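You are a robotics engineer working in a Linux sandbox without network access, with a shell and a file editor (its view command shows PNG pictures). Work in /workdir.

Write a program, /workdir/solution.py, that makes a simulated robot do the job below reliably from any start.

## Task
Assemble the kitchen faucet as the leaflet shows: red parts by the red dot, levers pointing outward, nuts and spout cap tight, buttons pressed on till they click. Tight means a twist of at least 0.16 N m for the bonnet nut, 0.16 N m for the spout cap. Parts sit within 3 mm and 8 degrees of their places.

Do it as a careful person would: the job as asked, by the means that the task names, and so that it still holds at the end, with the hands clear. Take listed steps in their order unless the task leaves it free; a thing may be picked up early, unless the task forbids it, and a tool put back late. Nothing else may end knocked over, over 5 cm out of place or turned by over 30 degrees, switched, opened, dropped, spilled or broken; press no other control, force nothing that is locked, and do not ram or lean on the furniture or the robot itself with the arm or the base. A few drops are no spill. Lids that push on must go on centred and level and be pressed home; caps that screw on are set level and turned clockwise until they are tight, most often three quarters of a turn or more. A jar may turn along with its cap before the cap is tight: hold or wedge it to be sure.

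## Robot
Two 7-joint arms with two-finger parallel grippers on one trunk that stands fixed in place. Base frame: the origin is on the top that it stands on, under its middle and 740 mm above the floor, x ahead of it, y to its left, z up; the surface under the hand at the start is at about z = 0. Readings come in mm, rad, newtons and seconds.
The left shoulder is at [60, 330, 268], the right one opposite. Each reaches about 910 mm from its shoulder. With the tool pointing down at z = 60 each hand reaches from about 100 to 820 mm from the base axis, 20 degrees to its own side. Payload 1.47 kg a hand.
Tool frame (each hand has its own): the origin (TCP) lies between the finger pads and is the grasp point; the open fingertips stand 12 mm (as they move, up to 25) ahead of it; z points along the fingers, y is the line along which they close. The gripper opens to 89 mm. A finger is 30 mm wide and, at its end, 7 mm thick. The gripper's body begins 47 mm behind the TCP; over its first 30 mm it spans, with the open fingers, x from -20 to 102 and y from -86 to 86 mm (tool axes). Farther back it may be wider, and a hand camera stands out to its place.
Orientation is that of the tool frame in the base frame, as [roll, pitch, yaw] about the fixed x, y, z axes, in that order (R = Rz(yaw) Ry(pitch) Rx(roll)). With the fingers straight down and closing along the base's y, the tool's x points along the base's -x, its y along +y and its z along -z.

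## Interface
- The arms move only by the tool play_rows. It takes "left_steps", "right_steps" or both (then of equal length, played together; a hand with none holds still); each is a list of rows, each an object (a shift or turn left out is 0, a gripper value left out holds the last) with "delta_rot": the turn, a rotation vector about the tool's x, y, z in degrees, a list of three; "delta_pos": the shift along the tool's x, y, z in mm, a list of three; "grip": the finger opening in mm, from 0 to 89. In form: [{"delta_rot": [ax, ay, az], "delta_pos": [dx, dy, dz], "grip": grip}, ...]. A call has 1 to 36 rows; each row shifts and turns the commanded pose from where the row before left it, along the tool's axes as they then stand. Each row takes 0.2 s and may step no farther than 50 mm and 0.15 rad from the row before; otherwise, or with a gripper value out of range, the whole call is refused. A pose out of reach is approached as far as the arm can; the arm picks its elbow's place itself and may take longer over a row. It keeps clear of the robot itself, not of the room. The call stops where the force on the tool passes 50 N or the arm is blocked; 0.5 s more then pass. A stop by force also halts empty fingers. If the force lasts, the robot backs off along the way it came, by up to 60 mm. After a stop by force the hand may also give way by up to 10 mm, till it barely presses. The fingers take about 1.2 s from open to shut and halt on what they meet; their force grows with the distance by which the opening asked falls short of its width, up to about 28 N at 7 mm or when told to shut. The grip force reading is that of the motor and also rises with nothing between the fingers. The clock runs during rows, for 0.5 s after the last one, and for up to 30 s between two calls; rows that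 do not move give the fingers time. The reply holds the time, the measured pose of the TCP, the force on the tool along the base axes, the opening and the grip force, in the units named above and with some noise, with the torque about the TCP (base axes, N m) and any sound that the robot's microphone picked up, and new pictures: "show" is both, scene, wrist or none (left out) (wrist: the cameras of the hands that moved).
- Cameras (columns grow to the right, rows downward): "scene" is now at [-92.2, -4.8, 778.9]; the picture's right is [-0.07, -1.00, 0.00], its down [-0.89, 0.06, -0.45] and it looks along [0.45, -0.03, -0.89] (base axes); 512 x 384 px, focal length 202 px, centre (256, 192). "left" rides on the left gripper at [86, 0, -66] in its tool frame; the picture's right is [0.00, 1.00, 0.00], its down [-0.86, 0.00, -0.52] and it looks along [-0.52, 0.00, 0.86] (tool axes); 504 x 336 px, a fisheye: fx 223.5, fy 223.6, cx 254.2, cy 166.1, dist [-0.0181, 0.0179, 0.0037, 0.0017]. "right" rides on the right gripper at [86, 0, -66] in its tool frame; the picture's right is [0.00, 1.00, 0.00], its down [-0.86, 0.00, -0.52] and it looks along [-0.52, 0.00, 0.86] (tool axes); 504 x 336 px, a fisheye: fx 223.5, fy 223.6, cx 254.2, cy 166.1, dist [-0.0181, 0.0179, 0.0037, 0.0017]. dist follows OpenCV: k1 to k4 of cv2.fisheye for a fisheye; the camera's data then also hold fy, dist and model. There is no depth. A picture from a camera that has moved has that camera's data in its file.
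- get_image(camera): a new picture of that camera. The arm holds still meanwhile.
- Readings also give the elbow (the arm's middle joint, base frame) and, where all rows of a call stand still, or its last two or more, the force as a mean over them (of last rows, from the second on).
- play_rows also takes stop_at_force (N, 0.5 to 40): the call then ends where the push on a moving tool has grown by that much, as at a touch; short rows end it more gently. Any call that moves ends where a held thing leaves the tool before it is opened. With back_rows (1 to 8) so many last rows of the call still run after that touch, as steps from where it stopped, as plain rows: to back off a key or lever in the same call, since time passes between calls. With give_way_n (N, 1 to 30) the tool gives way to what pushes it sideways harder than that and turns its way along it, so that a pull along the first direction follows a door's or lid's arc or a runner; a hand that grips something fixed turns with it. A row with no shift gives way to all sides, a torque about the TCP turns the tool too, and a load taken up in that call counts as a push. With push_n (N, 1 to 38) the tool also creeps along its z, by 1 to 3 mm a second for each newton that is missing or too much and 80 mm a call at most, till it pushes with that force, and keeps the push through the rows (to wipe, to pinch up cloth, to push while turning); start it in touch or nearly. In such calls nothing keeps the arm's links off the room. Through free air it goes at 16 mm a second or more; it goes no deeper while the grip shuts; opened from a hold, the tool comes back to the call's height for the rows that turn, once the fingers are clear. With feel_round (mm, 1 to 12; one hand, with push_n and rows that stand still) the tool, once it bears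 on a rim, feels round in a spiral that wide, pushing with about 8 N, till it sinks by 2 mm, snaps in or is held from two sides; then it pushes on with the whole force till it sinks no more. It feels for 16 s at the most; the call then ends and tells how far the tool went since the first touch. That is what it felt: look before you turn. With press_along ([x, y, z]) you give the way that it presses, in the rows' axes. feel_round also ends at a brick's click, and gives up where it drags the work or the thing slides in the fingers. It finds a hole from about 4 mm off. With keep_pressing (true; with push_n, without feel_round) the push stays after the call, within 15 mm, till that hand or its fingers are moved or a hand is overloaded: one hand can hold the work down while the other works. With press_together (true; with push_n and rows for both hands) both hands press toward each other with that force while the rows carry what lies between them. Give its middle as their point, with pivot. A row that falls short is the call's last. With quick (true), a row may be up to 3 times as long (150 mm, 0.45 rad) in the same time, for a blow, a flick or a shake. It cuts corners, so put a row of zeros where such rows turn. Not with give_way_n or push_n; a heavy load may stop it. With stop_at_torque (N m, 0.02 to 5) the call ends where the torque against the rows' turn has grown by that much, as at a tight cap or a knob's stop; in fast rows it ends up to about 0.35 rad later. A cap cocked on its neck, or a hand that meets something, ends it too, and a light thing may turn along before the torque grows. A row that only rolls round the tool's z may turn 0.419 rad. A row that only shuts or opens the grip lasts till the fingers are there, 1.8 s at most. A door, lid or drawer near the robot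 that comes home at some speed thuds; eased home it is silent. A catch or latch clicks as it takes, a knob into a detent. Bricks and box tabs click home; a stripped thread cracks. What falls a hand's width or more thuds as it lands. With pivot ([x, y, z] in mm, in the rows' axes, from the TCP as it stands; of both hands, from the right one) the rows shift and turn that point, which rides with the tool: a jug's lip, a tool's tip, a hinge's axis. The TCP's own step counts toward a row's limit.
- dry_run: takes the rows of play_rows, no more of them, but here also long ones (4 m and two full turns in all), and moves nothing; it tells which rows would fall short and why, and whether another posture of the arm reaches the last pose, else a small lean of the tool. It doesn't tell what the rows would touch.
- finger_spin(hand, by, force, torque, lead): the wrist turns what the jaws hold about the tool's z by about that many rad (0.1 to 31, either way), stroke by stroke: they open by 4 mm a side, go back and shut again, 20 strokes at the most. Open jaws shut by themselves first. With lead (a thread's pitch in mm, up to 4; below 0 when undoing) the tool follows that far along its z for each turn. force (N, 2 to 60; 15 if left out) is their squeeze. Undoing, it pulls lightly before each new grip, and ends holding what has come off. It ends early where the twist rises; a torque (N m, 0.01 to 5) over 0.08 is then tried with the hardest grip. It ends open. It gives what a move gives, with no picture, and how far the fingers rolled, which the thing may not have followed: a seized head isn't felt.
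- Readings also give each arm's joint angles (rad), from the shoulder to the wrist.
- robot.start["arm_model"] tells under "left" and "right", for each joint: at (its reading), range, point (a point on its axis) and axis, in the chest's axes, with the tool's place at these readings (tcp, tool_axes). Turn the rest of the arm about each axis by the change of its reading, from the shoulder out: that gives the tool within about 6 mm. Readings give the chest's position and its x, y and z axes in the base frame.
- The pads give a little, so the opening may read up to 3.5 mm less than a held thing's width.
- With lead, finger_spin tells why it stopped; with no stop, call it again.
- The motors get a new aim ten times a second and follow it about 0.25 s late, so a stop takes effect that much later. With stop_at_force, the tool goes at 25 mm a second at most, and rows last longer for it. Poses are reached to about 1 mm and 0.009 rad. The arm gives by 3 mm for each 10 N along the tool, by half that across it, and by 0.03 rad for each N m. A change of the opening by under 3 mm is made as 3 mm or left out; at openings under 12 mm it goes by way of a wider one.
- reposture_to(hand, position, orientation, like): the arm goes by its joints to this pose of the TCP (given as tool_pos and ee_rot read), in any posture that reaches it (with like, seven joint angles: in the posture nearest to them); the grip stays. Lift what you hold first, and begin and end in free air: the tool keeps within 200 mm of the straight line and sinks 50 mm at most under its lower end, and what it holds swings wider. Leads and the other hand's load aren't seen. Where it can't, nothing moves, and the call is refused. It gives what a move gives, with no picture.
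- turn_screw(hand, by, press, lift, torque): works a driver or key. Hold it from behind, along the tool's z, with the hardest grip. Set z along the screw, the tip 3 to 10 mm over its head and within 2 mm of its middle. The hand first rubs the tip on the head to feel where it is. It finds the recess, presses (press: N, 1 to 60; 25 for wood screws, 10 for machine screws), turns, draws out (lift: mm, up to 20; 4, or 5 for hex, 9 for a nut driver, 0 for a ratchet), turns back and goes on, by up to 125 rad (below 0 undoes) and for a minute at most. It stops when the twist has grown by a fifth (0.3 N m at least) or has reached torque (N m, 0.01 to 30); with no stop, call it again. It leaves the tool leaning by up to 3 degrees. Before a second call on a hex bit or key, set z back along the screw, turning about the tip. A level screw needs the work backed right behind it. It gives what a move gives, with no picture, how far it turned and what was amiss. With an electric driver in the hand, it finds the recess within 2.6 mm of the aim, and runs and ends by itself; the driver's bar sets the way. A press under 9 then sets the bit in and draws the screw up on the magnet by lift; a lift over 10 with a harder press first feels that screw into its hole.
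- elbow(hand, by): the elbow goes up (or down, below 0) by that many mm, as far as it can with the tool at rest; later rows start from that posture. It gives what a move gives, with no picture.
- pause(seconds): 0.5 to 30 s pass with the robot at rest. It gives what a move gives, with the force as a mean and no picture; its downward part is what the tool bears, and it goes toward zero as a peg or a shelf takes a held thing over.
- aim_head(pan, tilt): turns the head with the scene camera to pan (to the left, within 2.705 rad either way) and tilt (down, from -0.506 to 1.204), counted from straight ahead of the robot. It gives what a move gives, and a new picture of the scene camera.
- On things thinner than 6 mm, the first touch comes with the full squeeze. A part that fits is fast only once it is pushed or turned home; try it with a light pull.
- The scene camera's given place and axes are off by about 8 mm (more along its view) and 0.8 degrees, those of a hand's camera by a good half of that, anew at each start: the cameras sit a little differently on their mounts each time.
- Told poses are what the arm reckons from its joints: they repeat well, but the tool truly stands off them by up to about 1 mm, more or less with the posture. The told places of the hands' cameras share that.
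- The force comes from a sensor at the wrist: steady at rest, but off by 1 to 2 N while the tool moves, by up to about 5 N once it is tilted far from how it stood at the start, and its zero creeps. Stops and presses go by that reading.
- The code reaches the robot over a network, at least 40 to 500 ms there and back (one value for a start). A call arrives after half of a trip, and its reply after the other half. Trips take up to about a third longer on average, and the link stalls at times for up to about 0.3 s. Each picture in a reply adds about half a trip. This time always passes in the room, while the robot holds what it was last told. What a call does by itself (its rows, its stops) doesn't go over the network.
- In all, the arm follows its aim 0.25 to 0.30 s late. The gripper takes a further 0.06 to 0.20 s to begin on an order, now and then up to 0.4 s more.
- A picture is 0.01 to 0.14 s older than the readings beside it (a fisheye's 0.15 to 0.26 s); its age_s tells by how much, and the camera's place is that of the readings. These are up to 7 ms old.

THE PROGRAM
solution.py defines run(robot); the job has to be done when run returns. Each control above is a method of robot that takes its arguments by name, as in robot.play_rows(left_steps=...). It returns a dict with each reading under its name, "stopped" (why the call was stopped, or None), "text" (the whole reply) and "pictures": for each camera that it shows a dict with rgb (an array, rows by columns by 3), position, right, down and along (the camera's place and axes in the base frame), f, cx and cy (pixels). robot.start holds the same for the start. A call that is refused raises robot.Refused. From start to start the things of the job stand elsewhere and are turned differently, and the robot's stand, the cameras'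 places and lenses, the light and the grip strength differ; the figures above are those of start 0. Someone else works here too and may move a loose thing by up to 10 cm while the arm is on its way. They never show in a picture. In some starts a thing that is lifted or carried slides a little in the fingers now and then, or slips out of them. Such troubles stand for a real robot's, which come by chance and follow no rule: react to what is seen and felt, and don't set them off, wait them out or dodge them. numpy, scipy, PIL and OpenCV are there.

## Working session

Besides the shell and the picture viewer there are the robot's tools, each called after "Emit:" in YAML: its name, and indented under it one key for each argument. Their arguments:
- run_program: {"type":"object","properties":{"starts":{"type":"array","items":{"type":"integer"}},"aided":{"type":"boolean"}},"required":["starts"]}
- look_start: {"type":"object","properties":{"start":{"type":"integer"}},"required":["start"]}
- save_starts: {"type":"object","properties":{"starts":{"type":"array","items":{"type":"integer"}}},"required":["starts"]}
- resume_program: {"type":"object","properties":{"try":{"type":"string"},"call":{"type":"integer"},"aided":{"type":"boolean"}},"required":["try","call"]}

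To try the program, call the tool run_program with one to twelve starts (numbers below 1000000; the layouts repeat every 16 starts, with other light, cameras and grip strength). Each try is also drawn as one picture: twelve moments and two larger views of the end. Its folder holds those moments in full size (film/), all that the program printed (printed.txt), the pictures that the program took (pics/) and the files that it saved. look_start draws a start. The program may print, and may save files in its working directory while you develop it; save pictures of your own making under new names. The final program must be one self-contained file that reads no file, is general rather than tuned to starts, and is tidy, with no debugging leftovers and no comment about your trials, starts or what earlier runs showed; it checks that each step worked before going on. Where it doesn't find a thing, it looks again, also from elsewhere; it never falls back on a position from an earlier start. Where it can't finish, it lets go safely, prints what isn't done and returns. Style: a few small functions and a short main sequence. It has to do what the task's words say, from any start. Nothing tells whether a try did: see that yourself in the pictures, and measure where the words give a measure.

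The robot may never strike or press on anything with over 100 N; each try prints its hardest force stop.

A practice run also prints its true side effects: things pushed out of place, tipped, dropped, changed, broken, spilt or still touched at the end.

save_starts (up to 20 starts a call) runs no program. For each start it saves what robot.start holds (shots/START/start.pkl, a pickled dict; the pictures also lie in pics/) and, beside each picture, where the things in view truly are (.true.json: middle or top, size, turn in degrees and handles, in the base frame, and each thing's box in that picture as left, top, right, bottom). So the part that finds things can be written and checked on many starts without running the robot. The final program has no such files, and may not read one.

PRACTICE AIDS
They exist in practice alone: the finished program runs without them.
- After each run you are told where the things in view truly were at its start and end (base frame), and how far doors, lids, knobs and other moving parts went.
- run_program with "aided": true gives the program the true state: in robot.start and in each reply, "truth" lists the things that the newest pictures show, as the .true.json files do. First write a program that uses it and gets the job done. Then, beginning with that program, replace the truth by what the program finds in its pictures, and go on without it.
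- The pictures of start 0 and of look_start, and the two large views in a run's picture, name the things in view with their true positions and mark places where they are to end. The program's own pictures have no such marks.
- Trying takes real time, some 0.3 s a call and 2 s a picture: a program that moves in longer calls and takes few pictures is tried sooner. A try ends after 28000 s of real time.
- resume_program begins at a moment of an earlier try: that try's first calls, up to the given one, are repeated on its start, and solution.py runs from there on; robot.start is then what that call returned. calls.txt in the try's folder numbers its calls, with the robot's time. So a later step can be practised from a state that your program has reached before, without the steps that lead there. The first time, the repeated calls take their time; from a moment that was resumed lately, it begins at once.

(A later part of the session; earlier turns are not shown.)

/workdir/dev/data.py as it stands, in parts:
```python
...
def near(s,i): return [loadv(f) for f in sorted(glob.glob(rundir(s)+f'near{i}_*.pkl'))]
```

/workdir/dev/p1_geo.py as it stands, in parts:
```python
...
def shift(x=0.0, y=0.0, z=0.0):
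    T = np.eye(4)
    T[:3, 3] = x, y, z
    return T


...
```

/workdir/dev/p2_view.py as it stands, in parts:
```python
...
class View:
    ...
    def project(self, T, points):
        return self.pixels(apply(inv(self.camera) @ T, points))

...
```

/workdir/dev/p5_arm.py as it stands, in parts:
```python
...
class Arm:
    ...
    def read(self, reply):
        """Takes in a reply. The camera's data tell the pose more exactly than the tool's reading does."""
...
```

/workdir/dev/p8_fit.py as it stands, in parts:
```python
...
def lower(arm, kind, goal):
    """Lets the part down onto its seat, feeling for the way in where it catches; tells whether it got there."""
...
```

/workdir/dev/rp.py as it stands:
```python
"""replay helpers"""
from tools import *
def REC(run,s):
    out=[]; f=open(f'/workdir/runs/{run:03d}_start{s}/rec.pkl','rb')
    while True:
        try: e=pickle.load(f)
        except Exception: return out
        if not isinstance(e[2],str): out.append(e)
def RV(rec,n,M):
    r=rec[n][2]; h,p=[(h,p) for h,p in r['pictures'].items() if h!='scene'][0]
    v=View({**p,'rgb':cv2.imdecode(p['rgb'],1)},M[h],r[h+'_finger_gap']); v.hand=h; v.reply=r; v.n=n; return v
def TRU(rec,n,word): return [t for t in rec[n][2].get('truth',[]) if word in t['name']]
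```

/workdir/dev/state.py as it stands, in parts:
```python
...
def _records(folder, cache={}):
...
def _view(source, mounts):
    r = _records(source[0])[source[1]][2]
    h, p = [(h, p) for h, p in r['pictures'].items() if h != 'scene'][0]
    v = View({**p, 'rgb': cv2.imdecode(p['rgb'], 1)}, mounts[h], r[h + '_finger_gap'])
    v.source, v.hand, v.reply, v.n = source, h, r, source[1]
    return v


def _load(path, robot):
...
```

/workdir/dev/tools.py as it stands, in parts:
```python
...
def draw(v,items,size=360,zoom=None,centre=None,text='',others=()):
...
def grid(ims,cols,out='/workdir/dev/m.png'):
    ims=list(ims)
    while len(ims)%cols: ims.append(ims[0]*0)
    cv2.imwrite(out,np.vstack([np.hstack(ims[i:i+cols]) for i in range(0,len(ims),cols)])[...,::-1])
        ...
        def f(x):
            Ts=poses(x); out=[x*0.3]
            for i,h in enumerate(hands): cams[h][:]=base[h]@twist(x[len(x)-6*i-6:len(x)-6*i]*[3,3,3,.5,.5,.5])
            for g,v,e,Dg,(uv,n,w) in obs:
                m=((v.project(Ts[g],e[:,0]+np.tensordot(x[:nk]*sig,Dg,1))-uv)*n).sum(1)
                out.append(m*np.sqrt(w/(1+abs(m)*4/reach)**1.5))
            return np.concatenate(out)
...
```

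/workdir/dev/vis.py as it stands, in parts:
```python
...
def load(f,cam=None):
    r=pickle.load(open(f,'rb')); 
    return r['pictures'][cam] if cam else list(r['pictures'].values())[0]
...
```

```bash
cd /workdir; for s in 5 9; do echo == $s; grep -B3 -A1 -E "left the tool" runs/022_start$s/log.txt | cut -c1-150; done; for s in 1600 1607 1608; do echo == $s; grep -E "DROPPED|exp trouble|left the tool" runs/022_start$s/log.txt | grep -v "_drops" | cut -c1-110 | tr '\n' ';'; echo; python3 - <<EOF
import pickle
for t,g in pickle.load(open('runs/022_start$s/near.pkl','rb')): print(t['name'],t['centre'],t['tilt'],len(g),end=' | ')
EOF
done
```

```text
== 5
#112 t=221 L fetch>take>move 1  p=[238.6 291.5  92.4] yaw=-12 F=[-0.3 -0.8  0.3] Tz=-0.06 g=25.9 
#113 t=223 L fetch>take>move 7 {'stop_at_force': 8} p=[224.1 294.1  62.6] yaw=-12 F=[-0.2 -0.9  0.5] Tz=-0.06 g=25.9 
#114 t=224 L take>close_on>grip 1  p=[224.1 294.1  62.6] yaw=-12 F=[-0.3 -0.8  0.3] Tz=-0.07 g=8.1 
#115 t=226 L fetch>take>move 3  p=[244.  290.3 104.1] yaw=-12 F=[-0.3 -0.3  0.2] Tz=-0.03 g=0.0 stopped in row 3 (left hand): the held thing left the 
#116 t=226 L fetch>take>look 1 {'show': 'wrist'} p=[244.  290.3 104.1] yaw=-12 F=[-0.4 -0.5  0.1] Tz=-0.04 g=0.0 
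--
#330 t=640 L fetch>take>move 1  p=[505.7 435.4  80.8] yaw=-0 F=[-0.6 -0.5  0.6] Tz=0.02 g=67.2 
#331 t=643 L fetch>take>move 9 {'stop_at_force': 8} p=[506.7 434.7  38.6] yaw=-0 F=[-0.6 -0.5  0.7] Tz=0.02 g=67.2 
#332 t=645 L take>close_on>grip 1  p=[507.1 434.7  38.7] yaw=0 F=[-0.5 -0.5  1.2] Tz=0.01 g=48.3 
#333 t=646 L fetch>take>move 4  p=[506.6 434.5  93.7] yaw=0 F=[-0.3 -0.5  0.6] Tz=0.01 g=33.5 stopped in row 4 (left hand): the held thing left the to
#334 t=647 L fit>fetch>look 1 {'show': 'wrist'} p=[506.6 434.5  93.7] yaw=0 F=[-0.2 -0.5  0.6] Tz=0.01 g=0.0 
--
#541 t=1034 R fetch>take>move 1  p=[ 315.5 -293.3   83.3] yaw=72 F=[0.7 0.4 0.3] Tz=0.0 g=43.5 
#542 t=1037 R fetch>take>move 12 {'stop_at_force': 8} p=[ 314.8 -293.3   26.8] yaw=72 F=[0.8 0.5 0.3] Tz=0.0 g=43.5 
#543 t=1038 R take>close_on>grip 1  p=[ 314.9 -293.2   26.9] yaw=72 F=[0.9 0.3 0.5] Tz=0.01 g=25.7 
#544 t=1040 R fetch>take>move 5  p=[ 314.4 -293.1   95.8] yaw=72 F=[ 0.9  0.2 -0.1] Tz=-0.01 g=0.0 stopped in row 5 (right hand): the held thing left 
#545 t=1041 R fit>fetch>look 1 {'show': 'wrist'} p=[ 314.5 -293.1   95.7] yaw=72 F=[ 0.9  0.4 -0.2] Tz=-0.02 g=0.0 
== 9
#138 t=303 R fetch>take>move 1  p=[ 188.1 -120.2   83.1] yaw=50 F=[ 0.6 -0.7  0. ] Tz=-0.01 g=51.9 
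#139 t=307 R fetch>take>move 12 {'stop_at_force': 8} p=[ 188.5 -120.    26.6] yaw=50 F=[ 0.7 -0.5 -0.4] Tz=0.0 g=51.9 
#140 t=308 R take>close_on>grip 1  p=[ 188.5 -120.2   26.5] yaw=50 F=[ 0.5 -0.8  0.1] Tz=0.0 g=34.0 
#141 t=310 R fetch>take>move 5  p=[ 188.2 -120.5   93.5] yaw=50 F=[ 0.3 -0.8 -0.3] Tz=-0.01 g=0.0 stopped in row 5 (right hand): the held thing left t
#142 t=311 R fit>fetch>look 1 {'show': 'wrist'} p=[ 188.3 -120.4   93.5] yaw=50 F=[ 0.6 -0.7 -0.2] Tz=0.0 g=0.0 
--
#326 t=728 L fetch>take>move 4  p=[283.  162.8  92.8] yaw=-30 F=[ 0.5  0.3 -0.8] Tz=-0.02 g=48.4 
#327 t=729 L fit>fetch>look 1 {'show': 'wrist'} p=[282.9 162.8  92.4] yaw=-30 F=[ 0.2  0.4 -1.1] Tz=-0.02 g=48.4 
  = check_hold [0.1s] held [-0.1 -0.  35.1] lean 2.5 moved [ 0.4 -0.3  2.6  1.3  2.2  0. ] merit 0.68 bell at [284.3 162.3  77.1] yaw 0 lean 2 truth [
#329 t=732 L fit>insert>travel 18  p=[316.6 113.1 196.3] yaw=-34 F=[ 0.2  0.4 -0.3] Tz=-0.02 g=22.4 heard: thud | stopped in row 6 (left hand): the he
#330 t=734 R grip 1  p=[  91.  -697.8  340.9] yaw=-85 F=[ 0.3 -0.9  0.4] Tz=-0.01 g=85.5 
== 1600
DROPPED red cartridge [465.4 119.5 163.7];DROPPED blue cartridge [492.2 -53.9 164.5];exp trouble Trouble('the fingers have no proper hold on the nut');exp trouble Trouble('the nut is not where it was');DROPPED bell [505.1 252.9 120.1];DROPPED bell [421.5  -6.1 197.2];DROPPED diverter [464.4 219.  188.2];DROPPED ring [341.6 343.2 175.6];DROPPED spout [ 423.2 -299.2  207.8];DROPPED cap [ 339.2 -263.2  181.8];DROPPED lever [307.2  12.7 168.7];DROPPED lever [ 210.9 -147.8  168. ];exp trouble Trouble('the red button is not where it was');DROPPED blue button [ 334.4 -270.7  131.6];
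spout cap [395.0, -411.0, 20.0] 90 3 | swivel spout [306.0, -301.0, 16.0] 90 3 | cold button [361.0, -253.0, 6.0] 180 3 | lever handle [266.0, -161.0, 8.0] 0 3 | hot button [235.0, -80.0, 10.0] 85 3 | lever handle [294.0, -57.0, 11.0] 90 3 | bonnet nut [173.0, 4.0, 8.0] 0 3 | bell cover [474.0, 118.0, 25.0] 92 3 | bonnet nut [295.0, 139.0, 8.0] 0 3 | hot cartridge [457.0, 152.0, 13.0] 82 3 | spray diverter [463.0, 180.0, 8.0] 78 3 | bell cover [516.0, 271.0, 20.0] 0 3 | bearing ring [342.0, 342.0, 5.0] 0 3 | == 1607
DROPPED red cartridge [333.2 229.  136.8];DROPPED blue cartridge [ 348.  -210.8  164.7];DROPPED nut [215.1 -14.6 128.7];DROPPED nut [231.4 100.  189.4];DROPPED bell [326.5  83.1 173. ];DROPPED bell [587.5  57.2 223.3];DROPPED diverter [273.2 -96.  188.6];exp trouble Trouble('the fingers did not get round the ring: None');DROPPED spout [ 431.7 -397.6  207.7];DROPPED cap [ 334.3 -388.4  123.3];DROPPED lever [374.7 -67.2 167.9];DROPPED lever [ 383.9 -367.7  168.9];DROPPED red button [ 357.9 -219.6  168.5];exp trouble Trouble("the fingers did not get round the blue button: stopped in row 2 (right hand): the force o;
hot button [50.0, -412.0, 10.0] 85 3 | swivel spout [388.0, -383.0, 38.0] 90 3 | lever handle [303.0, -370.0, 7.0] 175 3 | spout cap [369.0, -334.0, 20.0] 90 3 | cold cartridge [260.0, -225.0, 14.0] 74 3 | cold button [197.0, -149.0, 6.0] 0 3 | lever handle [188.0, -117.0, 8.0] 0 3 | bell cover [587.0, -96.0, 23.0] 180 0 | spray diverter [257.0, -43.0, 14.0] 180 3 | bonnet nut [210.0, -16.0, 8.0] 0 3 | bell cover [285.0, 59.0, 20.0] 0 3 | bonnet nut [137.0, 63.0, 8.0] 180 3 | bearing ring [228.0, 232.0, 5.0] 0 3 | hot cartridge [325.0, 287.0, 14.0] 74 3 | == 1608
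DROPPED red cartridge [270.1 -54.5 164.8];DROPPED blue cartridge [321.5 126.8 214.3];DROPPED nut [261.3  47.4 162.4];DROPPED nut [300.8  71.  188.2];DROPPED bell [ 283.5 -121.8  120.2];DROPPED bell [518.1 126.7 173.7];DROPPED diverter [401.1 -28.8 187.7];DROPPED ring [333.1 270.1 175.4];DROPPED spout [ 477.7 -268.9  207.9];DROPPED cap [ 288.2 -394.4  182. ];DROPPED lever [ 341.7 -491.7  167.8];#263 t=557 R fetch>take>move 5  p=[ 318.2 -570.    88.4] yaw=-17 F=[0.4 1.8 0.5] Tz=0.0 g=0.0 stopped in row 5;exp trouble Trouble('the lever has slipped out');DROPPED red button [ 375.4 -387.9  196.8];DROPPED blue button [ 367.6 -239.3  169. ];
```

```bash
cd /workdir/dev; cat > t20.py <<'EOF'
import pickle,re,numpy as np
from collections import defaultdict
M=pickle.load(open('/workdir/runs/022_start1584/map.pkl','rb'))
def code(e):
    side,tag,T,n,m,txt=e
    if 'every row' in txt: return '.'
    rows=[int(x) for x in re.search(r'row ([0-9, ]+)',txt).group(1).split(',')]
    c='B' if 'body' in txt else 'O' if 'other arm' in txt else 'S' if 'stretched' in txt else 'J' if 'joint' in txt else 'I' if 'itself' in txt else '?'
    if c=='?': print(txt)
    return c if m in rows else c.lower()
D={(e[0],)+e[1]:code(e) for e in M}
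for side in 'right','left':
    print(side,'near: bearing -60,0,50 inward x rolls')
    for r in range(110,260,20): print(r,'  '.join(''.join(D[side,'near',r,b,ro] for ro in (60,120,180,240,300)) for b in (-60,0,50)))
print('far',[(r,D['right','far',r]) for r in range(600,780,20)])
print('cross y=-60..240')
for x in (70,130,190,250,310,370): print(x,'  '.join(''.join(D['right','cross',x,y,ro] for ro in (60,120,180,240,300)) for y in (-60,0,60,120,180,240)))
print('lean dirs 0..315 (dir of wrist offset); 25down 25 45 60')
for r in (130,200,300,400,500,600): print(r,'  '.join(''.join(D.get(('right','lean',r,l,d,u),' ') for d in range(0,360,45)) for l,u in ((25,-1),(25,1),(45,1),(60,1))))
print([e[5][:200] for e in M if e[1][0]=='near' and 'every' not in e[5]][::25])
EOF
python3 t20.py
```

```text
right near: bearing -60,0,50 inward x rolls
110 BBBBB  BBBBB  BBBBB
130 BBJBB  BBBBB  BBBBB
150 JJJJJ  JJJJJ  JJJJJ
170 JJJJJ  JJJJJ  JJJJJ
190 .....  .....  B....
210 .....  .....  .....
230 .....  .....  .....
250 .....  .....  .....
left near: bearing -60,0,50 inward x rolls
110 BBBBB  BBBBB  BBBBB
130 BBBBB  BBBBB  BBJBB
150 JJJJJ  JJJJJ  JJJJJ
170 JJJJJ  JJJJJ  JJJJJ
190 .....  .....  ....B
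210 .....  .....  .....
230 .....  .....  .....
250 .....  .....  .....
far [(600, '.'), (620, '.'), (640, '.'), (660, '.'), (680, '.'), (700, '.'), (720, 's'), (740, 'S'), (760, 'S')]
cross y=-60..240
70 .BBBB  BBBBB  B.BBB  ..O..  OOOOO  OOOOO
130 .....  .....  .....  .oOoo  OOOOo  OOOOO
190 .....  .....  .....  .....  ..oO.  OOOOO
250 .....  .....  .....  .....  .....  ....O
310 .....  .....  .....  .....  .....  .....
370 .....  .....  .....  .....  .....  .....
lean dirs 0..315 (dir of wrist offset); 25down 25 45 60
130  .BBBBB.  ..bB BB.  ..BB BBB  ..Bb JB.
200  ..JJJ..  ...J J..  ...J B..  ...B j..
300  .......  .... ...  .... ...  .... ...
400  .......  .... ...  .... ...  .... ...
500  .......  .... ...  .... ...  S... ...
600  .......  s... ...  Ss.. ..s  SS.. ..S
["right hand would fall short: row 22, 23, 24, 25, 26, 28, 29, 30 (row 22: the arm would meet the robot's body; short by 5.0 mm and 0.052 rad; no clear posture reaches the last pose from here)", "right hand would fall short: row 13, 14, 15, 16 (row 13: the arm would meet the robot's body; short by 9.0 mm and 0.0 rad; no clear posture reaches the last pose from here; it does with the tool turne", 'right hand would fall short: row 22 (row 22: joint 2, 4 at its end (1 is at the shoulder); short by 23.0 mm and 0.0 rad; another posture of the arm reaches the last pose)', "left hand would fall short: row 10, 11, 12, 16 (row 10: the arm would meet the robot's body; short by 12.0 mm and 0.07 rad; no clear posture reaches the last pose from here)", 'left hand would fall short: row 21, 22 (row 21: joint 2, 4 at its end (1 is at the shoulder); short by 16.0 mm and 0.0 rad; another posture of the arm reaches the last pose)']
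```

```bash
cd /workdir; for s in 2 9 4; do dev/lg 022 $s 400 | sed -n '/FIT spout/,/FIT cap/p' | grep -E "= (sight|check_hold|inspect|lower)|feel" | sed -E 's/ +/ /g; s/\[[0-9.]*s\]//' | cut -c1-220; echo; done; grep -B7 "did not get round" runs/022_start1607/log.txt | cut -c1-200; grep -B12 "no proper hold" runs/022_start1600/log.txt | cut -c1-180
```

```text
 = sight  spout at [ 343.4 -516.6 22.7] yaw -129 lean 23 truth [343.0, -517.0, 25.0] yaw -43.0 tilt 23 err [ 0.4 0.4 -2.3] merit 0.73
 = check_hold  held [-0.8 0. 57.9] lean 0.1 moved [ 0. -0.3 0.1 -0.1 -0. 0. ] merit 0.72 spout at [ 326. -520.6 64.6] yaw -129 lean 23 truth [326.0, -521.0, 67.0] yaw -43.0 tilt 23 err [-0. 0.4 -2.4]
 = check_hold  held [-1.1 0.1 57.8] lean 0.2 moved [ 0. -0.3 0.1 -0. -0. 0. ] merit 0.64 spout at [ 328.2 -154.3 192. ] yaw -176 lean 1 truth [329.0, -155.0, 194.0] yaw -86.0 tilt 0 err [-0.8 0.7 -2. ]
 = check_hold  held [-1.2 0.1 57.8] lean 0.2 moved [ 0. -0. 0. -0. 0. 0.] merit 0.62 spout at [ 329.6 -154. 192.5] yaw -177 lean 0 truth [330.0, -155.0, 195.0] yaw -86.0 tilt 1 err [-0.4 1. -2.5]
 = lower  True above goal [ 0.7 -0. -1.9]
 = inspect  off seat [ 0.7 -2.8 -5.7 0. 0. 2.2] merit 0.54 spout at [ 328.2 -154. 107.9] yaw -174 lean 0 truth [328.0, -155.0, 111.0] yaw -86.0 tilt 3 err [ 0.2 1. -3.1]

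 = sight  spout at [ 443.7 -445.7 24.8] yaw -170 lean 21 truth [443.0, -446.0, 25.0] yaw -77.0 tilt 22 err [ 0.7 0.3 -0.2] merit 0.70
 = check_hold  held [-0.6 0.1 57.7] lean 0.3 moved [ 0.1 -0.4 0. -0.3 0. -0. ] merit 0.71 spout at [ 429.1 -454.1 66. ] yaw -170 lean 21 truth [428.0, -455.0, 67.0] yaw -77.0 tilt 22 err [ 1.1 0.9 -1. ]
 = check_hold  held [-0.8 0.1 57.7] lean 0.5 moved [-0. -0.2 0. -0.3 0. 0. ] merit 0.58 spout at [ 330.3 -155. 192.5] yaw -176 lean 0 truth [330.0, -155.0, 193.0] yaw -86.0 tilt 1 err [ 0.3 -0. -0.5]
 = check_hold  held [-0.9 0.1 57.7] lean 0.7 moved [-0. -0.1 0. -0.2 0. 0. ] merit 0.58 spout at [ 329.6 -153.5 192.5] yaw -176 lean 1 truth [329.0, -154.0, 193.0] yaw -86.0 tilt 1 err [ 0.6 0.5 -0.5]
 = lower  True above goal [ 0.7 1. -0.6]
 = inspect  off seat [ 0.7 1.7 3.5 0. 0. -1.6] merit 0.43 spout at [ 329.6 -153.6 117.1] yaw -178 lean 0 truth [328.0, -151.0, 111.0] yaw -89.0 tilt 4 err [ 1.6 -2.6 6.1]

 = sight  spout at [ 475.5 -230.5 23.6] yaw -156 lean 20 truth [475.0, -229.0, 24.0] yaw -69.0 tilt 20 err [ 0.5 -1.5 -0.4] merit 0.70
 = check_hold  held [-0.1 -0. 57.3] lean 0.2 moved [ 0. 0. -0. -0.2 -0. 0. ] merit 0.78 spout at [ 460.2 -231.8 65.8] yaw -157 lean 20 truth [460.0, -230.0, 66.0] yaw -69.0 tilt 20 err [ 0.2 -1.8 -0.2]
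 = check_hold  held [-0. -0. 57.3] lean 0.2 moved [-0. -0. -0. 0.1 0. -0. ] merit 0.72 spout at [328.3 43.7 192.2] yaw -176 lean 0 truth [328.0, 45.0, 193.0] yaw -86.0 tilt 1 err [ 0.3 -1.3 -0.8]
 = check_hold  held [-0.1 -0. 57.3] lean 0.1 moved [ 0. 0.1 -0. 0.1 -0. -0. ] merit 0.71 spout at [329.7 43.4 192. ] yaw -177 lean 0 truth [329.0, 45.0, 193.0] yaw -87.0 tilt 1 err [ 0.7 -1.6 -1. ]
 = lower  True above goal [ 0.7 0.4 -0.1]
 = inspect  off seat [ 0.9 4.1 -7.8 0. 0. -4.2] merit 0.54 spout at [328.4 45.3 105.8] yaw 179 lean 0 truth [328.0, 49.0, 111.0] yaw -89.0 tilt 3 err [ 0.4 -3.7 -5.2]

  = approach [0.4s] left polar [-30.2 195.5  25.8  -0.    0.  195.2] part in tool [ 0.  -0.  25.8]
#248 t=392 L take>sight>look 1 {'show': 'wrist'} p=[229.6 232.5  95.7] yaw=-15 F=[-0.3  0.2 -0.2] Tz=-0.01 g=62.1 
  = sight [0.1s] ring at [228.2 231.1   4.6] yaw 0 lean 0 truth [228.0, 232.0, 5.0] yaw -13.0 tilt 0 err [ 0.2 -0.9 -0.4] merit 0.87
#249 t=393 L fetch>take>move 1  p=[227.7 231.5  82.5] yaw=-15 F=[-0.3  0.3 -0.1] Tz=-0.01 g=62.1 
#250 t=395 L fetch>take>move 12 {'stop_at_force': 8} p=[228.2 231.8  75.6] yaw=-15 F=[-0.4  0.2 -0.2] Tz=-0.02 g=62.1 left hand out of reach, approached as far as the arm can: row 3 (row 3: the arm wo
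#251 t=395 L fetch>take>move 10 {'stop_at_force': 8} p=[228.2 231.8  75.7] yaw=-15 F=[-0.4  0.4 -0.3] Tz=-0.01 g=62.1 left hand out of reach, approached as far as the arm can: row 1 (row 1: the arm wo
#252 t=396 L fetch>take>move 10 {'stop_at_force': 8} p=[228.2 231.8  75.6] yaw=-15 F=[-0.3  0.2 -0.4] Tz=-0.01 g=62.1 left hand out of reach, approached as far as the arm can: row 1 (row 1: the arm wo
exp trouble Trouble('the fingers did not get round the ring: None')
--
  = approach [0.5s] right polar [ 52.6 227.7  27.3  -0.    0.  187.4] part in tool [ 0.   0.  27.3]
#334 t=545 R take>sight>look 1 {'show': 'wrist'} p=[ 196.8 -148.8   96.3] yaw=60 F=[-0.5 -0.2  0.4] Tz=0.0 g=40.5 
  = sight [0.1s] blue button at [ 197.8 -149.3    6.5] yaw 0 lean 0 truth [197.0, -149.0, 6.0] yaw -83.0 tilt 0 err [ 0.8 -0.3  0.5] merit 0.79
#335 t=546 R fetch>take>move 1  p=[ 197.2 -149.2   83. ] yaw=60 F=[-0.3 -0.1  0.3] Tz=0.0 g=40.5 
#336 t=549 R fetch>take>move 12 {'stop_at_force': 8} p=[ 197.7 -149.3   34.9] yaw=60 F=[0.3 0.1 2.6] Tz=-0.02 g=38.1 stopped in row 12 (right hand): the force on the tool changed by as much as was ask
#337 t=550 R fetch>take>move 2 {'stop_at_force': 8} p=[ 197.2 -149.4   35.1] yaw=60 F=[ 0.4 -0.2  2.4] Tz=-0.02 g=38.1 stopped in row 2 (right hand): the force on the tool changed by as much as was as
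#338 t=552 R fetch>take>move 2 {'stop_at_force': 8} p=[ 197.3 -149.3   35.3] yaw=60 F=[-0.4 -0.6  2.4] Tz=0.0 g=38.1 stopped in row 2 (right hand): the force on the tool changed by as much as was aske
exp trouble Trouble("the fingers did not get round the blue button: stopped in row 2 (right hand): the force on the tool changed by as much as was asked; the commanded pose now lies on the row's line,
  = check_hold [0.1s] held [-3.6 -0.  62.5] lean 0.1 moved [ 0.4 -0.  -0.   0.  -0.1  0. ] merit 0.59 blue cartridge at [489.1 -52.4  74.8] yaw 154 lean 1 truth [489.0, -53.0, 75.0
#109 t=257 R _drops 9  p=[ 403.1 -152.   164.4] yaw=-0 F=[0.6 0.3 0.1] Tz=-0.01 g=27.9 heard: thud
DROPPED blue cartridge [492.2 -53.9 164.5]
#110 t=258 R _drops>grip 1  p=[ 403.3 -151.9  164.5] yaw=-0 F=[0.5 0.2 0. ] Tz=0.0 g=27.9 
#112 t=265 R approach>clear_way_for>park 28  p=[  92.4 -698.5  341.7] yaw=-85 F=[ 0.3 -0.1  0.2] Tz=-0.01 g=27.9 
#115 t=274 L take>approach>travel 32  p=[299.6  65.7  95.2] yaw=-5 F=[0.4 0.5 0.3] Tz=0.0 g=52.0 
  = approach [0.7s] left polar [-48.  356.9  27.2  -0.    0.  222.8] part in tool [ 0.  -0.  27.2]
#116 t=274 L take>sight>look 1 {'show': 'wrist'} p=[299.7  65.6  95.5] yaw=-5 F=[0.5 0.6 0.4] Tz=0.0 g=52.0 
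  = sight [0.1s] nut at [298.8  65.1   7.6] yaw 23 lean 0 truth [299.0, 65.0, 8.0] yaw 24.0 tilt 0 err [-0.2  0.1 -0.4] merit 0.77
#117 t=276 L fetch>take>move 1  p=[299.4  65.3  82.5] yaw=-6 F=[0.7 0.1 0.1] Tz=0.01 g=52.0 
#118 t=279 L fetch>take>move 12 {'stop_at_force': 8} p=[297.6  64.8  27.1] yaw=-7 F=[0.5 0.  0.4] Tz=0.01 g=52.0 
#119 t=281 L take>close_on>grip 1  p=[297.6  64.9  27.1] yaw=-7 F=[0.4 0.  0.4] Tz=0.01 g=0.0 
exp trouble Trouble('the fingers have no proper hold on the nut')
```

```bash
cd /workdir/dev; cat >> rp.py <<'EOF'
exec(open('/workdir/dev/state.py').read())
class FakeRobot:
    def __init__(s,folder,n=0): s.start={**_records(folder)[n][2],'pictures':{}}
def ST(run,s,n=None):
    folder=f'/workdir/runs/{run:03d}_start{s}'
    ns=sorted(int(f.split('_')[-1][:-4]) for f in glob.glob(folder+'/state_*.pkl'))
    n=ns[-1] if n is None else max(k for k in ns if k<=n)
    b,st=_load(f'{folder}/state_{n}.pkl',FakeRobot(folder,n)); b.M={a.side:a.mount for a in b.arms}; b.folder=folder
    b.V=lambda k:_view((folder,k),b.M)
    return b
EOF
cat > t21.py <<'EOF'
from rp import *
ims=[]
for s in 1600,1607:
    b=ST(22,s)
    for t,got in pickle.load(open(b.folder+'/near.pkl','rb')):
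        if got and (t['tilt']>5 or 'lever' in t['name']):
            v=b.V(got[1][1]); c=np.array(t['centre'])
            ims.append(draw(v,[],250,zoom=1.3 if 'spout' in t['name'] and 'cap' not in t['name'] else 2.6 if 'lever' in t['name'] else 3.5,centre=v.project(shift(*c),np.zeros((1,3)))[0],text=f'{t["name"]} {t["tilt"]}'))
grid(ims,6)
EOF
python3 t21.py
```

```text
(no output)
```

View /workdir/dev/m.png

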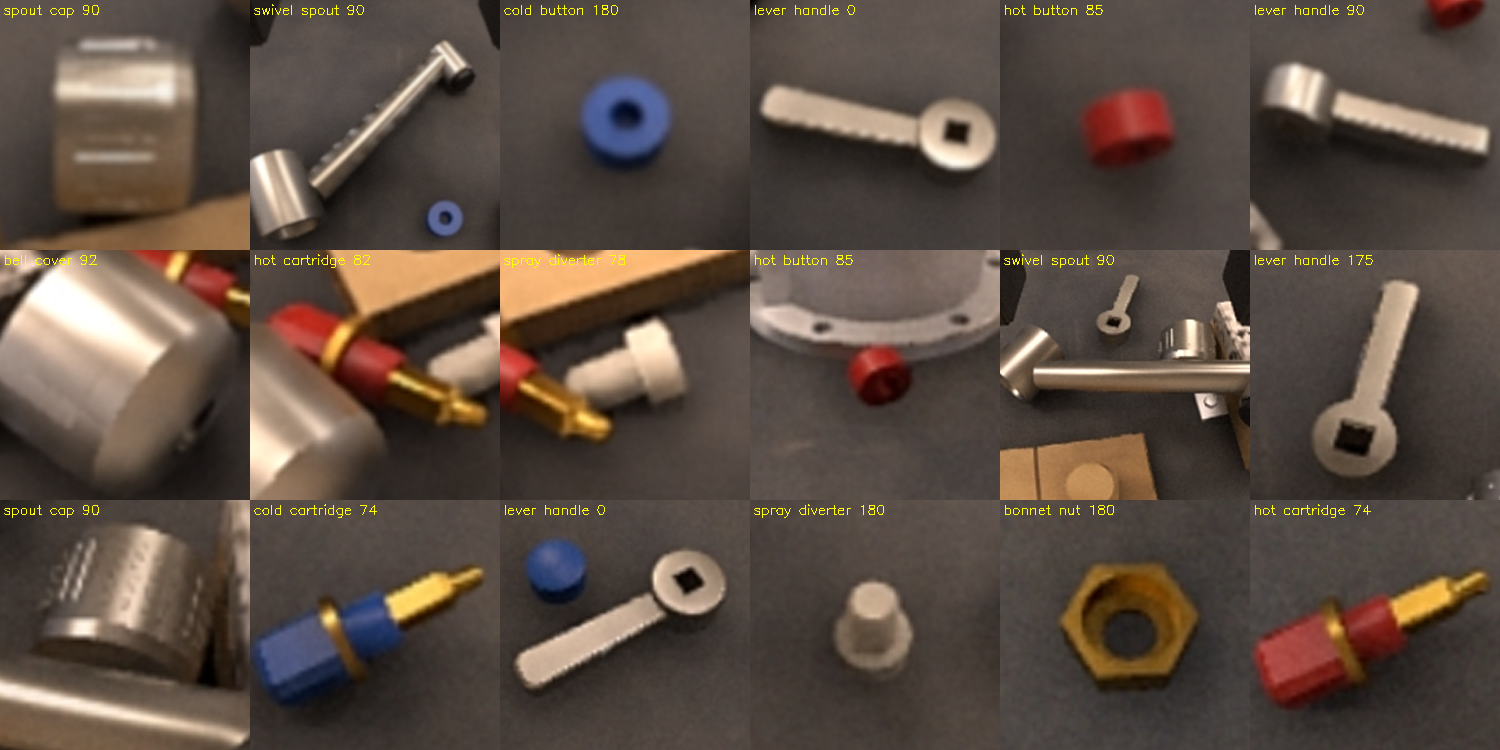

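```bash
cd /workdir; ls; ls dev; wc -l dev/p*.py; cat dev/mk.sh
```

```text
dev
pics
runs
shots
solution.py
start0
M0.pkl
ba.py
base.py
cal0.pkl
cal1.pkl
cal10.pkl
cal11.pkl
cal12.pkl
cal13.pkl
cal14.pkl
cal15.pkl
cal2.pkl
cal3.pkl
cal4.pkl
cal5.pkl
cal6.pkl
cal7.pkl
cal8.pkl
cal9.pkl
cand0.pkl
cand1.pkl
cand10.pkl
cand11.pkl
cand12.pkl
cand13.pkl
cand14.pkl
cand15.pkl
cand2.pkl
cand3.pkl
cand4.pkl
cand5.pkl
cand6.pkl
cand7.pkl
cand8.pkl
cand9.pkl
col.pkl
core0.py
data.py
e1.py
e2.py
e3.py
e4.py
e5.py
e6.py
ed.py
exper.py
fur0.pkl
fur1.pkl
fur10.pkl
fur11.pkl
fur12.pkl
fur13.pkl
fur14.pkl
fur15.pkl
fur2.pkl
fur3.pkl
fur4.pkl
fur5.pkl
fur6.pkl
fur7.pkl
fur8.pkl
fur9.pkl
g1.py
hooks.py
lay.py
lg
m.png
m2.png
m3.png
mk.sh
mon.txt
mont.py
o1.txt
o2.txt
p1_geo.py
p2_view.py
p3_things.py
p4_find.py
p5_arm.py
p6_bench.py
p7_take.py
p8_fit.py
rp.py
s1.py
s2.py
sp0.pkl
sp1.pkl
sp10.pkl
sp11.pkl
sp12.pkl
sp13.pkl
sp14.pkl
sp15.pkl
sp2.pkl
sp3.pkl
sp4.pkl
sp5.pkl
sp6.pkl
sp7.pkl
sp8.pkl
sp9.pkl
state.py
suffix.py
t1.py
t10.py
t11.py
t12.py
t13.py
t14.py
t15.py
t16.py
t17.py
t18.py
t19.py
t2.py
t20.py
t21.py
t3.py
t4.py
t5.py
t6.py
t7.py
t8.py
t9.py
tools.py
vis.py
world0.pkl
world1.pkl
world10.pkl
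world11.pkl
world12.pkl
world13.pkl
world14.pkl
world15.pkl
world2.pkl
world3.pkl
world4.pkl
world5.pkl
world6.pkl
world7.pkl
world8.pkl
world9.pkl
  147 dev/p1_geo.py
  161 dev/p2_view.py
  102 dev/p3_things.py
  105 dev/p4_find.py
  139 dev/p5_arm.py
  113 dev/p6_bench.py
  183 dev/p7_take.py
  164 dev/p8_fit.py
 1114 total
#!/bin/bash
cd /workdir
if [ "$1" = final ]; then cat dev/p[1-8]_*.py > solution.py; else cat dev/p[1-8]_*.py dev/suffix.py > solution.py; fi
python3 -c "exec(open('solution.py').read())" && wc solution.py
```

```bash
cd /workdir/dev; cat p1_*.py p2_*.py
```

```text
"""Assembles the kitchen faucet: finds the parts with the hand cameras and fits them in the leaflet's order."""
from copy import copy
from functools import lru_cache
from itertools import product

import cv2
import numpy as np
from scipy.optimize import least_squares
from scipy.spatial import cKDTree
from scipy.spatial.transform import Rotation

# ---------------------------------------------------------------- poses (4 x 4, mm and degrees)


def shift(x=0.0, y=0.0, z=0.0):
    T = np.eye(4)
    T[:3, 3] = x, y, z
    return T


def twist(v):
    """Poses from [shift, rotation vector] in the last axis of v."""
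    v = np.asarray(v, float)
    T = np.zeros(v.shape[:-1] + (4, 4))
    T[..., :3, :3] = Rotation.from_rotvec(v[..., 3:], degrees=True).as_matrix()
    T[..., :3, 3], T[..., 3, 3] = v[..., :3], 1
    return T


def turn(x=0.0, y=0.0, z=0.0):
    return twist([0, 0, 0, x, y, z])


def untwist(T):
    return np.r_[T[:3, 3], Rotation.from_matrix(T[:3, :3]).as_rotvec(degrees=True)]


def apply(T, points):
    return points @ np.swapaxes(T[..., :3, :3], -1, -2) + T[..., None, :3, 3]


def place_of(T, point):
    return T[:3, :3] @ point + T[:3, 3]


def unit(v):
    return v / (np.linalg.norm(v, axis=-1, keepdims=True) + 1e-9)


def heading(v):
    return np.degrees(np.arctan2(v[1], v[0]))


def lean_of(axis):
    """The angle between an axis and the vertical."""
    return np.degrees(np.arccos(np.clip(axis[2], -1, 1)))


inv, norm = np.linalg.inv, np.linalg.norm
RANDOM = np.random.default_rng(0)

# ---------------------------------------------------------------- shapes


def polygon(count):
    a = (np.arange(count) + 0.5) * 2 * np.pi / count
    return np.c_[np.cos(a), np.sin(a)]


ROUND, SQUARE, HEXAGON = polygon(24), polygon(4) * 2 ** 0.5, polygon(6) / 0.75 ** 0.5


def loft(colour, profile, section=ROUND, slot=0.0, at=np.eye(4)):
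    """A surface through rings of (radius, height) with that cross section, drawn apart along y by slot."""
    rings = [np.c_[r * section + [0, slot] * np.sign(section), np.full(len(section), z)] for r, z in profile]
    return colour, apply(at, np.array(rings))


def rod(colour, radius, z0, z1, **form):
    return loft(colour, [(0, z0), (radius, z0), (radius, z1), (0, z1)], **form)


def box(colour, x0, x1, y0, y1, z0, z1, at=np.eye(4)):
    middle = at @ shift((x0 + x1) / 2, (y0 + y1) / 2)
    return rod(colour, (x1 - x0) / 2, z0, z1, section=SQUARE * [1, (y1 - y0) / (x1 - x0)], at=middle)


def edge_samples(rings, spacing):
    """Points along a loft's edges, each with its direction and the normals of both faces."""
    ahead = np.roll(rings, -1, 1)
    normal = unit(np.cross(ahead[:-1] - rings[1:], ahead[1:] - rings[:-1]))
    padded = np.concatenate([normal[:1], normal, normal[-1:]])
    hoops = np.stack([rings, ahead, padded[:-1], padded[1:]], 2)
    ribs = np.stack([rings[:-1], rings[1:], normal, np.roll(normal, 1, 1)], 2)
    for a, b, left, right in np.concatenate([hoops, ribs]).reshape(-1, 4, 3):
        count = int(np.ceil(norm(b - a) / spacing - 0.05)) if left @ right < 0.9999 else 0
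        for f in (np.arange(count) + 0.5) / max(count, 1):
            yield a + f * (b - a), unit(b - a), left, right


class Shape:
    """A thing's surface: as coloured triangles, as the edges that a camera may see, and as points to keep off."""

    def __init__(self, *lofts, spacing=2.0):
        faces, colours = [], []
        for colour, rings in lofts:
            ahead = np.roll(rings, -1, 1)
            for corners in (rings[:-1], ahead[:-1], ahead[1:]), (rings[:-1], ahead[1:], rings[1:]):
                faces += list(np.stack(corners, 2).reshape(-1, 3, 3))
            colours += [colour] * (len(faces) - len(colours))
        faces = np.array(faces)
        area = norm(np.cross(faces[:, 1] - faces[:, 0], faces[:, 2] - faces[:, 0]), axis=1) / 2
        self.faces, self.colours, self.area = faces[area > 0.01], np.array(colours)[area > 0.01], area[area > 0.01]
        self.edges = np.array([e for _, rings in lofts for e in edge_samples(rings, spacing)])
        picked = np.searchsorted(np.cumsum(area), np.arange(1, area.sum(), 4 * spacing ** 2))
        inside = np.einsum('ij,ijk->ik', RANDOM.dirichlet([1, 1, 1], len(picked)), faces[picked])
        self.points = np.concatenate([self.edges[:, 0], inside])
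        self.middle = (self.points.min(0) + self.points.max(0)) / 2

    def joined(self, other, T):
        """This shape with the other one added at T."""
        whole, edges = copy(self), other.edges @ T[:3, :3].T
        edges[:, 0] += T[:3, 3]
        for name, more in dict(faces=apply(T, other.faces), points=apply(T, other.points), edges=edges,
                               colours=other.colours, area=other.area).items():
            setattr(whole, name, np.concatenate([getattr(self, name), more]))
        return whole

    def outline(self, eye, others=()):
        """The silhouette and crease points seen from eye, with their directions."""
        point, _, left, right = self.edges.transpose(1, 0, 2)
        a, b = ((eye - point) * left).sum(1) > 0, ((eye - point) * right).sum(1) > 0
        edges = self.edges[(a != b) | (a & ((left * right).sum(1) < 0.6))]
        lifted = edges[:, 0] + 0.15 * unit(edges[:, 2] + edges[:, 3])
        return edges[~hidden(eye, lifted, np.concatenate([self.faces, *others]))][:, :2]


def hidden(eye, points, faces):
    """Which points lie behind one of the triangles."""
    a, b, c = (faces - eye).transpose(1, 0, 2)
    sides = np.array([np.cross(b, c), np.cross(c, a), np.cross(a, b)])
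    volume, rays = (a * sides[0]).sum(1), np.float32(points - eye)
    sides = np.float32(sides[:, volume < -1e-6] / volume[volume < -1e-6, None]).transpose(0, 2, 1)
    shares = (some @ sides for some in np.array_split(rays, len(rays) // 100 + 1))
    return np.concatenate([((u >= 0) & (v >= 0) & (w >= 0) & (u + v + w > 1.001)).any(1) for u, v, w in shares])


# ---------------------------------------------------------------- pictures

MOUNT = shift(86.4, 0, -66.4) @ turn(y=-31.13) @ turn(z=90)


def fingertip(gap):
    """How far the fingertips stand ahead of the tool's origin."""
    return np.sqrt(55 ** 2 - ((gap - 18) / 2) ** 2) - 29.7


def finger_faces(gap):
    """Triangles that enclose what the hand camera sees of its own gripper, in the tool frame."""
    y, tip = gap / 2, fingertip(gap)
    side = [box('', -16, 16, y - 0.7, y + 9, tip - 45, tip + 1), box('', -17, 17, y, y + 30, tip - 70, tip - 36)]
    side = Shape(*side, spacing=100).faces
    return np.concatenate([side, apply(turn(z=180), side)])


def slope_of(rgb):
    """The change of each colour along the columns and rows, as a share of the brightness around."""
    level = 32 * (cv2.GaussianBlur(rgb.mean(2), (0, 0), 4)[..., None] + 40)
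    return np.dstack([cv2.Scharr(rgb, -1, 1, 0), cv2.Scharr(rgb, -1, 0, 1)]) / level


def grain_of(slope):
    """The edges' normals as vectors at twice their angle: near 1 long on an edge, near 0 elsewhere."""
    gx, gy = slope[..., :3], slope[..., 3:]
    grain = np.dstack([(gx * gx - gy * gy).mean(2), 2 * (gx * gy).mean(2)])
    return grain / (norm(grain, axis=2, keepdims=True) + 0.025 ** 2)


class View:
    """A picture from a hand camera; mount is that camera's own correction, shared by its views."""

    def __init__(self, picture, mount, gap):
        self.picture, self.mount, self.told = picture, mount, np.eye(4)
        self.told[:3] = np.transpose([picture[k] for k in ('right', 'down', 'along', 'position')])
        self.tool = self.told @ inv(MOUNT)
        self.fingers = apply(self.tool, finger_faces(gap))
        self.grey = np.median(picture['rgb'][20:230, 100:400], (0, 1)) + 5

    @property
    def rgb(self):
        return cv2.GaussianBlur(np.float32(self.picture['rgb']), (0, 0), 0.7)

    @property
    @lru_cache(6)
    def slope(self):
        return slope_of(self.rgb)

    @property
    @lru_cache(10)
    def grain(self):
        return grain_of(self.slope)

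    @property
    def camera(self):
        return self.told @ self.mount

    def pixels(self, points):
        """Where points given in the camera's frame show in the picture."""
        p = self.picture
        r = norm(points[..., :2], axis=-1) + 1e-9
        a = np.arctan2(r, points[..., 2])
        a = a * np.polyval([*p['dist'][::-1], 1], a * a)
        return points[..., :2] * (a / r)[..., None] * [p['f'], p['fy']] + [p['cx'], p['cy']]

    def project(self, T, points):
        return self.pixels(apply(inv(self.camera) @ T, points))

    def covers(self, uv):
        u, v = uv[..., 0] - self.picture['cx'], uv[..., 1] - self.picture['cy']
        return (np.hypot(u, v) < 243) & (v > -162) & (v < 128)

    def mask(self, others=()):
        """The pixels that the fingers or the other triangles take up."""
        mask = np.zeros(self.picture['rgb'].shape[:2], np.uint8)
        faces = apply(inv(self.camera), np.concatenate([self.fingers, *others]))
        faces = faces[(faces[..., 2] > 0).any(1)]
        rims = faces[:, :, None] + (np.roll(faces, -1, 1) - faces)[:, :, None] * np.arange(6)[:, None] / 6
        for rim in np.int32(np.round(self.pixels(rims.reshape(-1, 18, 3)))):
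            cv2.fillPoly(mask, [rim], 255)
        return cv2.dilate(mask, np.ones((5, 5)))

    def outline(self, shape, T, others=()):
        """The edge points of shape at T that this picture should show, with their directions."""
        back = inv(T)
        edges = shape.outline((back @ self.camera)[:3, 3], [apply(back, f) for f in (self.fingers, *others)])
        return edges[self.covers(self.project(T, edges[:, 0]))]

    def trace(self, T, edges):
        """The pixels of edge points, and the unit normals of the edges there."""
        uv = self.project(T, edges[:, 0])
        along = unit(self.project(T, edges[:, 0] + edges[:, 1]) - uv)
        return uv, along[..., ::-1] * [1, -1]


def sample(image, uv):
    flat = np.float32(uv).reshape(-1, uv.shape[-2] if uv.ndim > 2 else 1, 2)
    if not flat.size:
        return np.zeros(uv.shape[:-1] + image.shape[2:])
    return cv2.remap(image, flat, None, cv2.INTER_LINEAR).reshape(uv.shape[:-1] + image.shape[2:])


def agreement(view, T, edges):
    """For each edge point and pose: 1 where the picture has an edge running the same way, -1 across."""
    uv, n = view.trace(T, edges)
    grain = sample(view.grain, uv)
    return grain[..., 0] * (n[..., 0] ** 2 - n[..., 1] ** 2) + grain[..., 1] * 2 * n[..., 0] * n[..., 1]


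def nearest_edges(view, T, edges, reach):
    """For each edge point: the pixel of the picture's edge close by, its normal, and a weight."""
    uv, n = view.trace(T, edges)
    steps = np.arange(-reach - 1, reach + 1.1, 0.5)
    slope = sample(view.slope, uv[:, None] + steps[:, None] * n[:, None])
    across = norm(slope[..., :3] * n[:, None, :1] + slope[..., 3:] * n[:, None, 1:], axis=-1)
    purity = (across / (norm(slope, axis=-1) + 1e-9))[:, 1:-1] ** 4
    before, here, after = across[:, :-2], across[:, 1:-1], across[:, 2:]
    merit = (here >= before) * (here > after) * purity * here / (here + 0.06)
    best = np.arange(len(uv)), (merit * np.exp(-(steps[1:-1] / reach) ** 2)).argmax(1)
    peak = steps[1:-1][best[1]] + np.clip((after - before) / (4 * abs(2 * here - before - after) + 1e-9), -0.25, 0.25)[best]
    return uv + peak[:, None] * n, n, merit[best]


def adjust(shape, views, pose_in, count, reaches=(4, 3, 2, 1.5), others=()):
    """Finds the count numbers x (each about 1 in size) with which shape at pose_in(x, view) fits the pictures."""
    x = np.zeros(count)
    for reach in reaches:
        edges = [view.outline(shape, pose_in(x, view), others) for view in views]
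        found = [nearest_edges(view, pose_in(x, view), e, reach) for view, e in zip(views, edges)]

        def misfit(x):
            miss = [(((view.project(pose_in(x, view), e[:, 0]) - uv) * n).sum(1), weight)
                    for view, e, (uv, n, weight) in zip(views, edges, found)]
            return np.concatenate([x] + [m * np.sqrt(w / (1 + abs(m) * 4 / reach) ** 1.5) for m, w in miss])

        x = least_squares(misfit, x, xtol=1e-3, ftol=1e-4, max_nfev=12).x
    return x


def refine(shape, T, views, spread, axes=None, **options):
    """The pose near T that fits best; spread says how far it may shift along and turn about the axes."""
    frame, free = shift(*place_of(T, shape.middle)), np.diag(spread)[np.flatnonzero(spread)]
    frame[:3, :3] = np.eye(3) if axes is None else axes[:3, :3]

    def pose_in(x, view=None):
        return frame @ twist(x @ free) @ inv(frame) @ T

    return pose_in(adjust(shape, views, pose_in, len(free), **options))


def seek(shape, T, views, spread, axes=None, others=()):
    """Like refine, but first tries many poses up to twice the spread away."""
    frame = shift(*place_of(T, shape.middle))
    frame[:3, :3] = np.eye(3) if axes is None else axes[:3, :3]
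    steps = RANDOM.uniform(-2, 2, (3000, 6)) * (np.array(spread) > 0)
    poses = frame @ twist(steps * spread) @ inv(frame) @ T
    marks = np.concatenate([agreement(view, poses, view.outline(shape, T, others)) for view in views], 1)
    best = poses[np.argmax(marks.sum(1) / (marks.shape[1] + 1) - 0.005 * (steps ** 2).sum(1))]
    return refine(shape, best, views, np.minimum(spread, 2), axes, others=others, reaches=(3, 2, 1.5))
```

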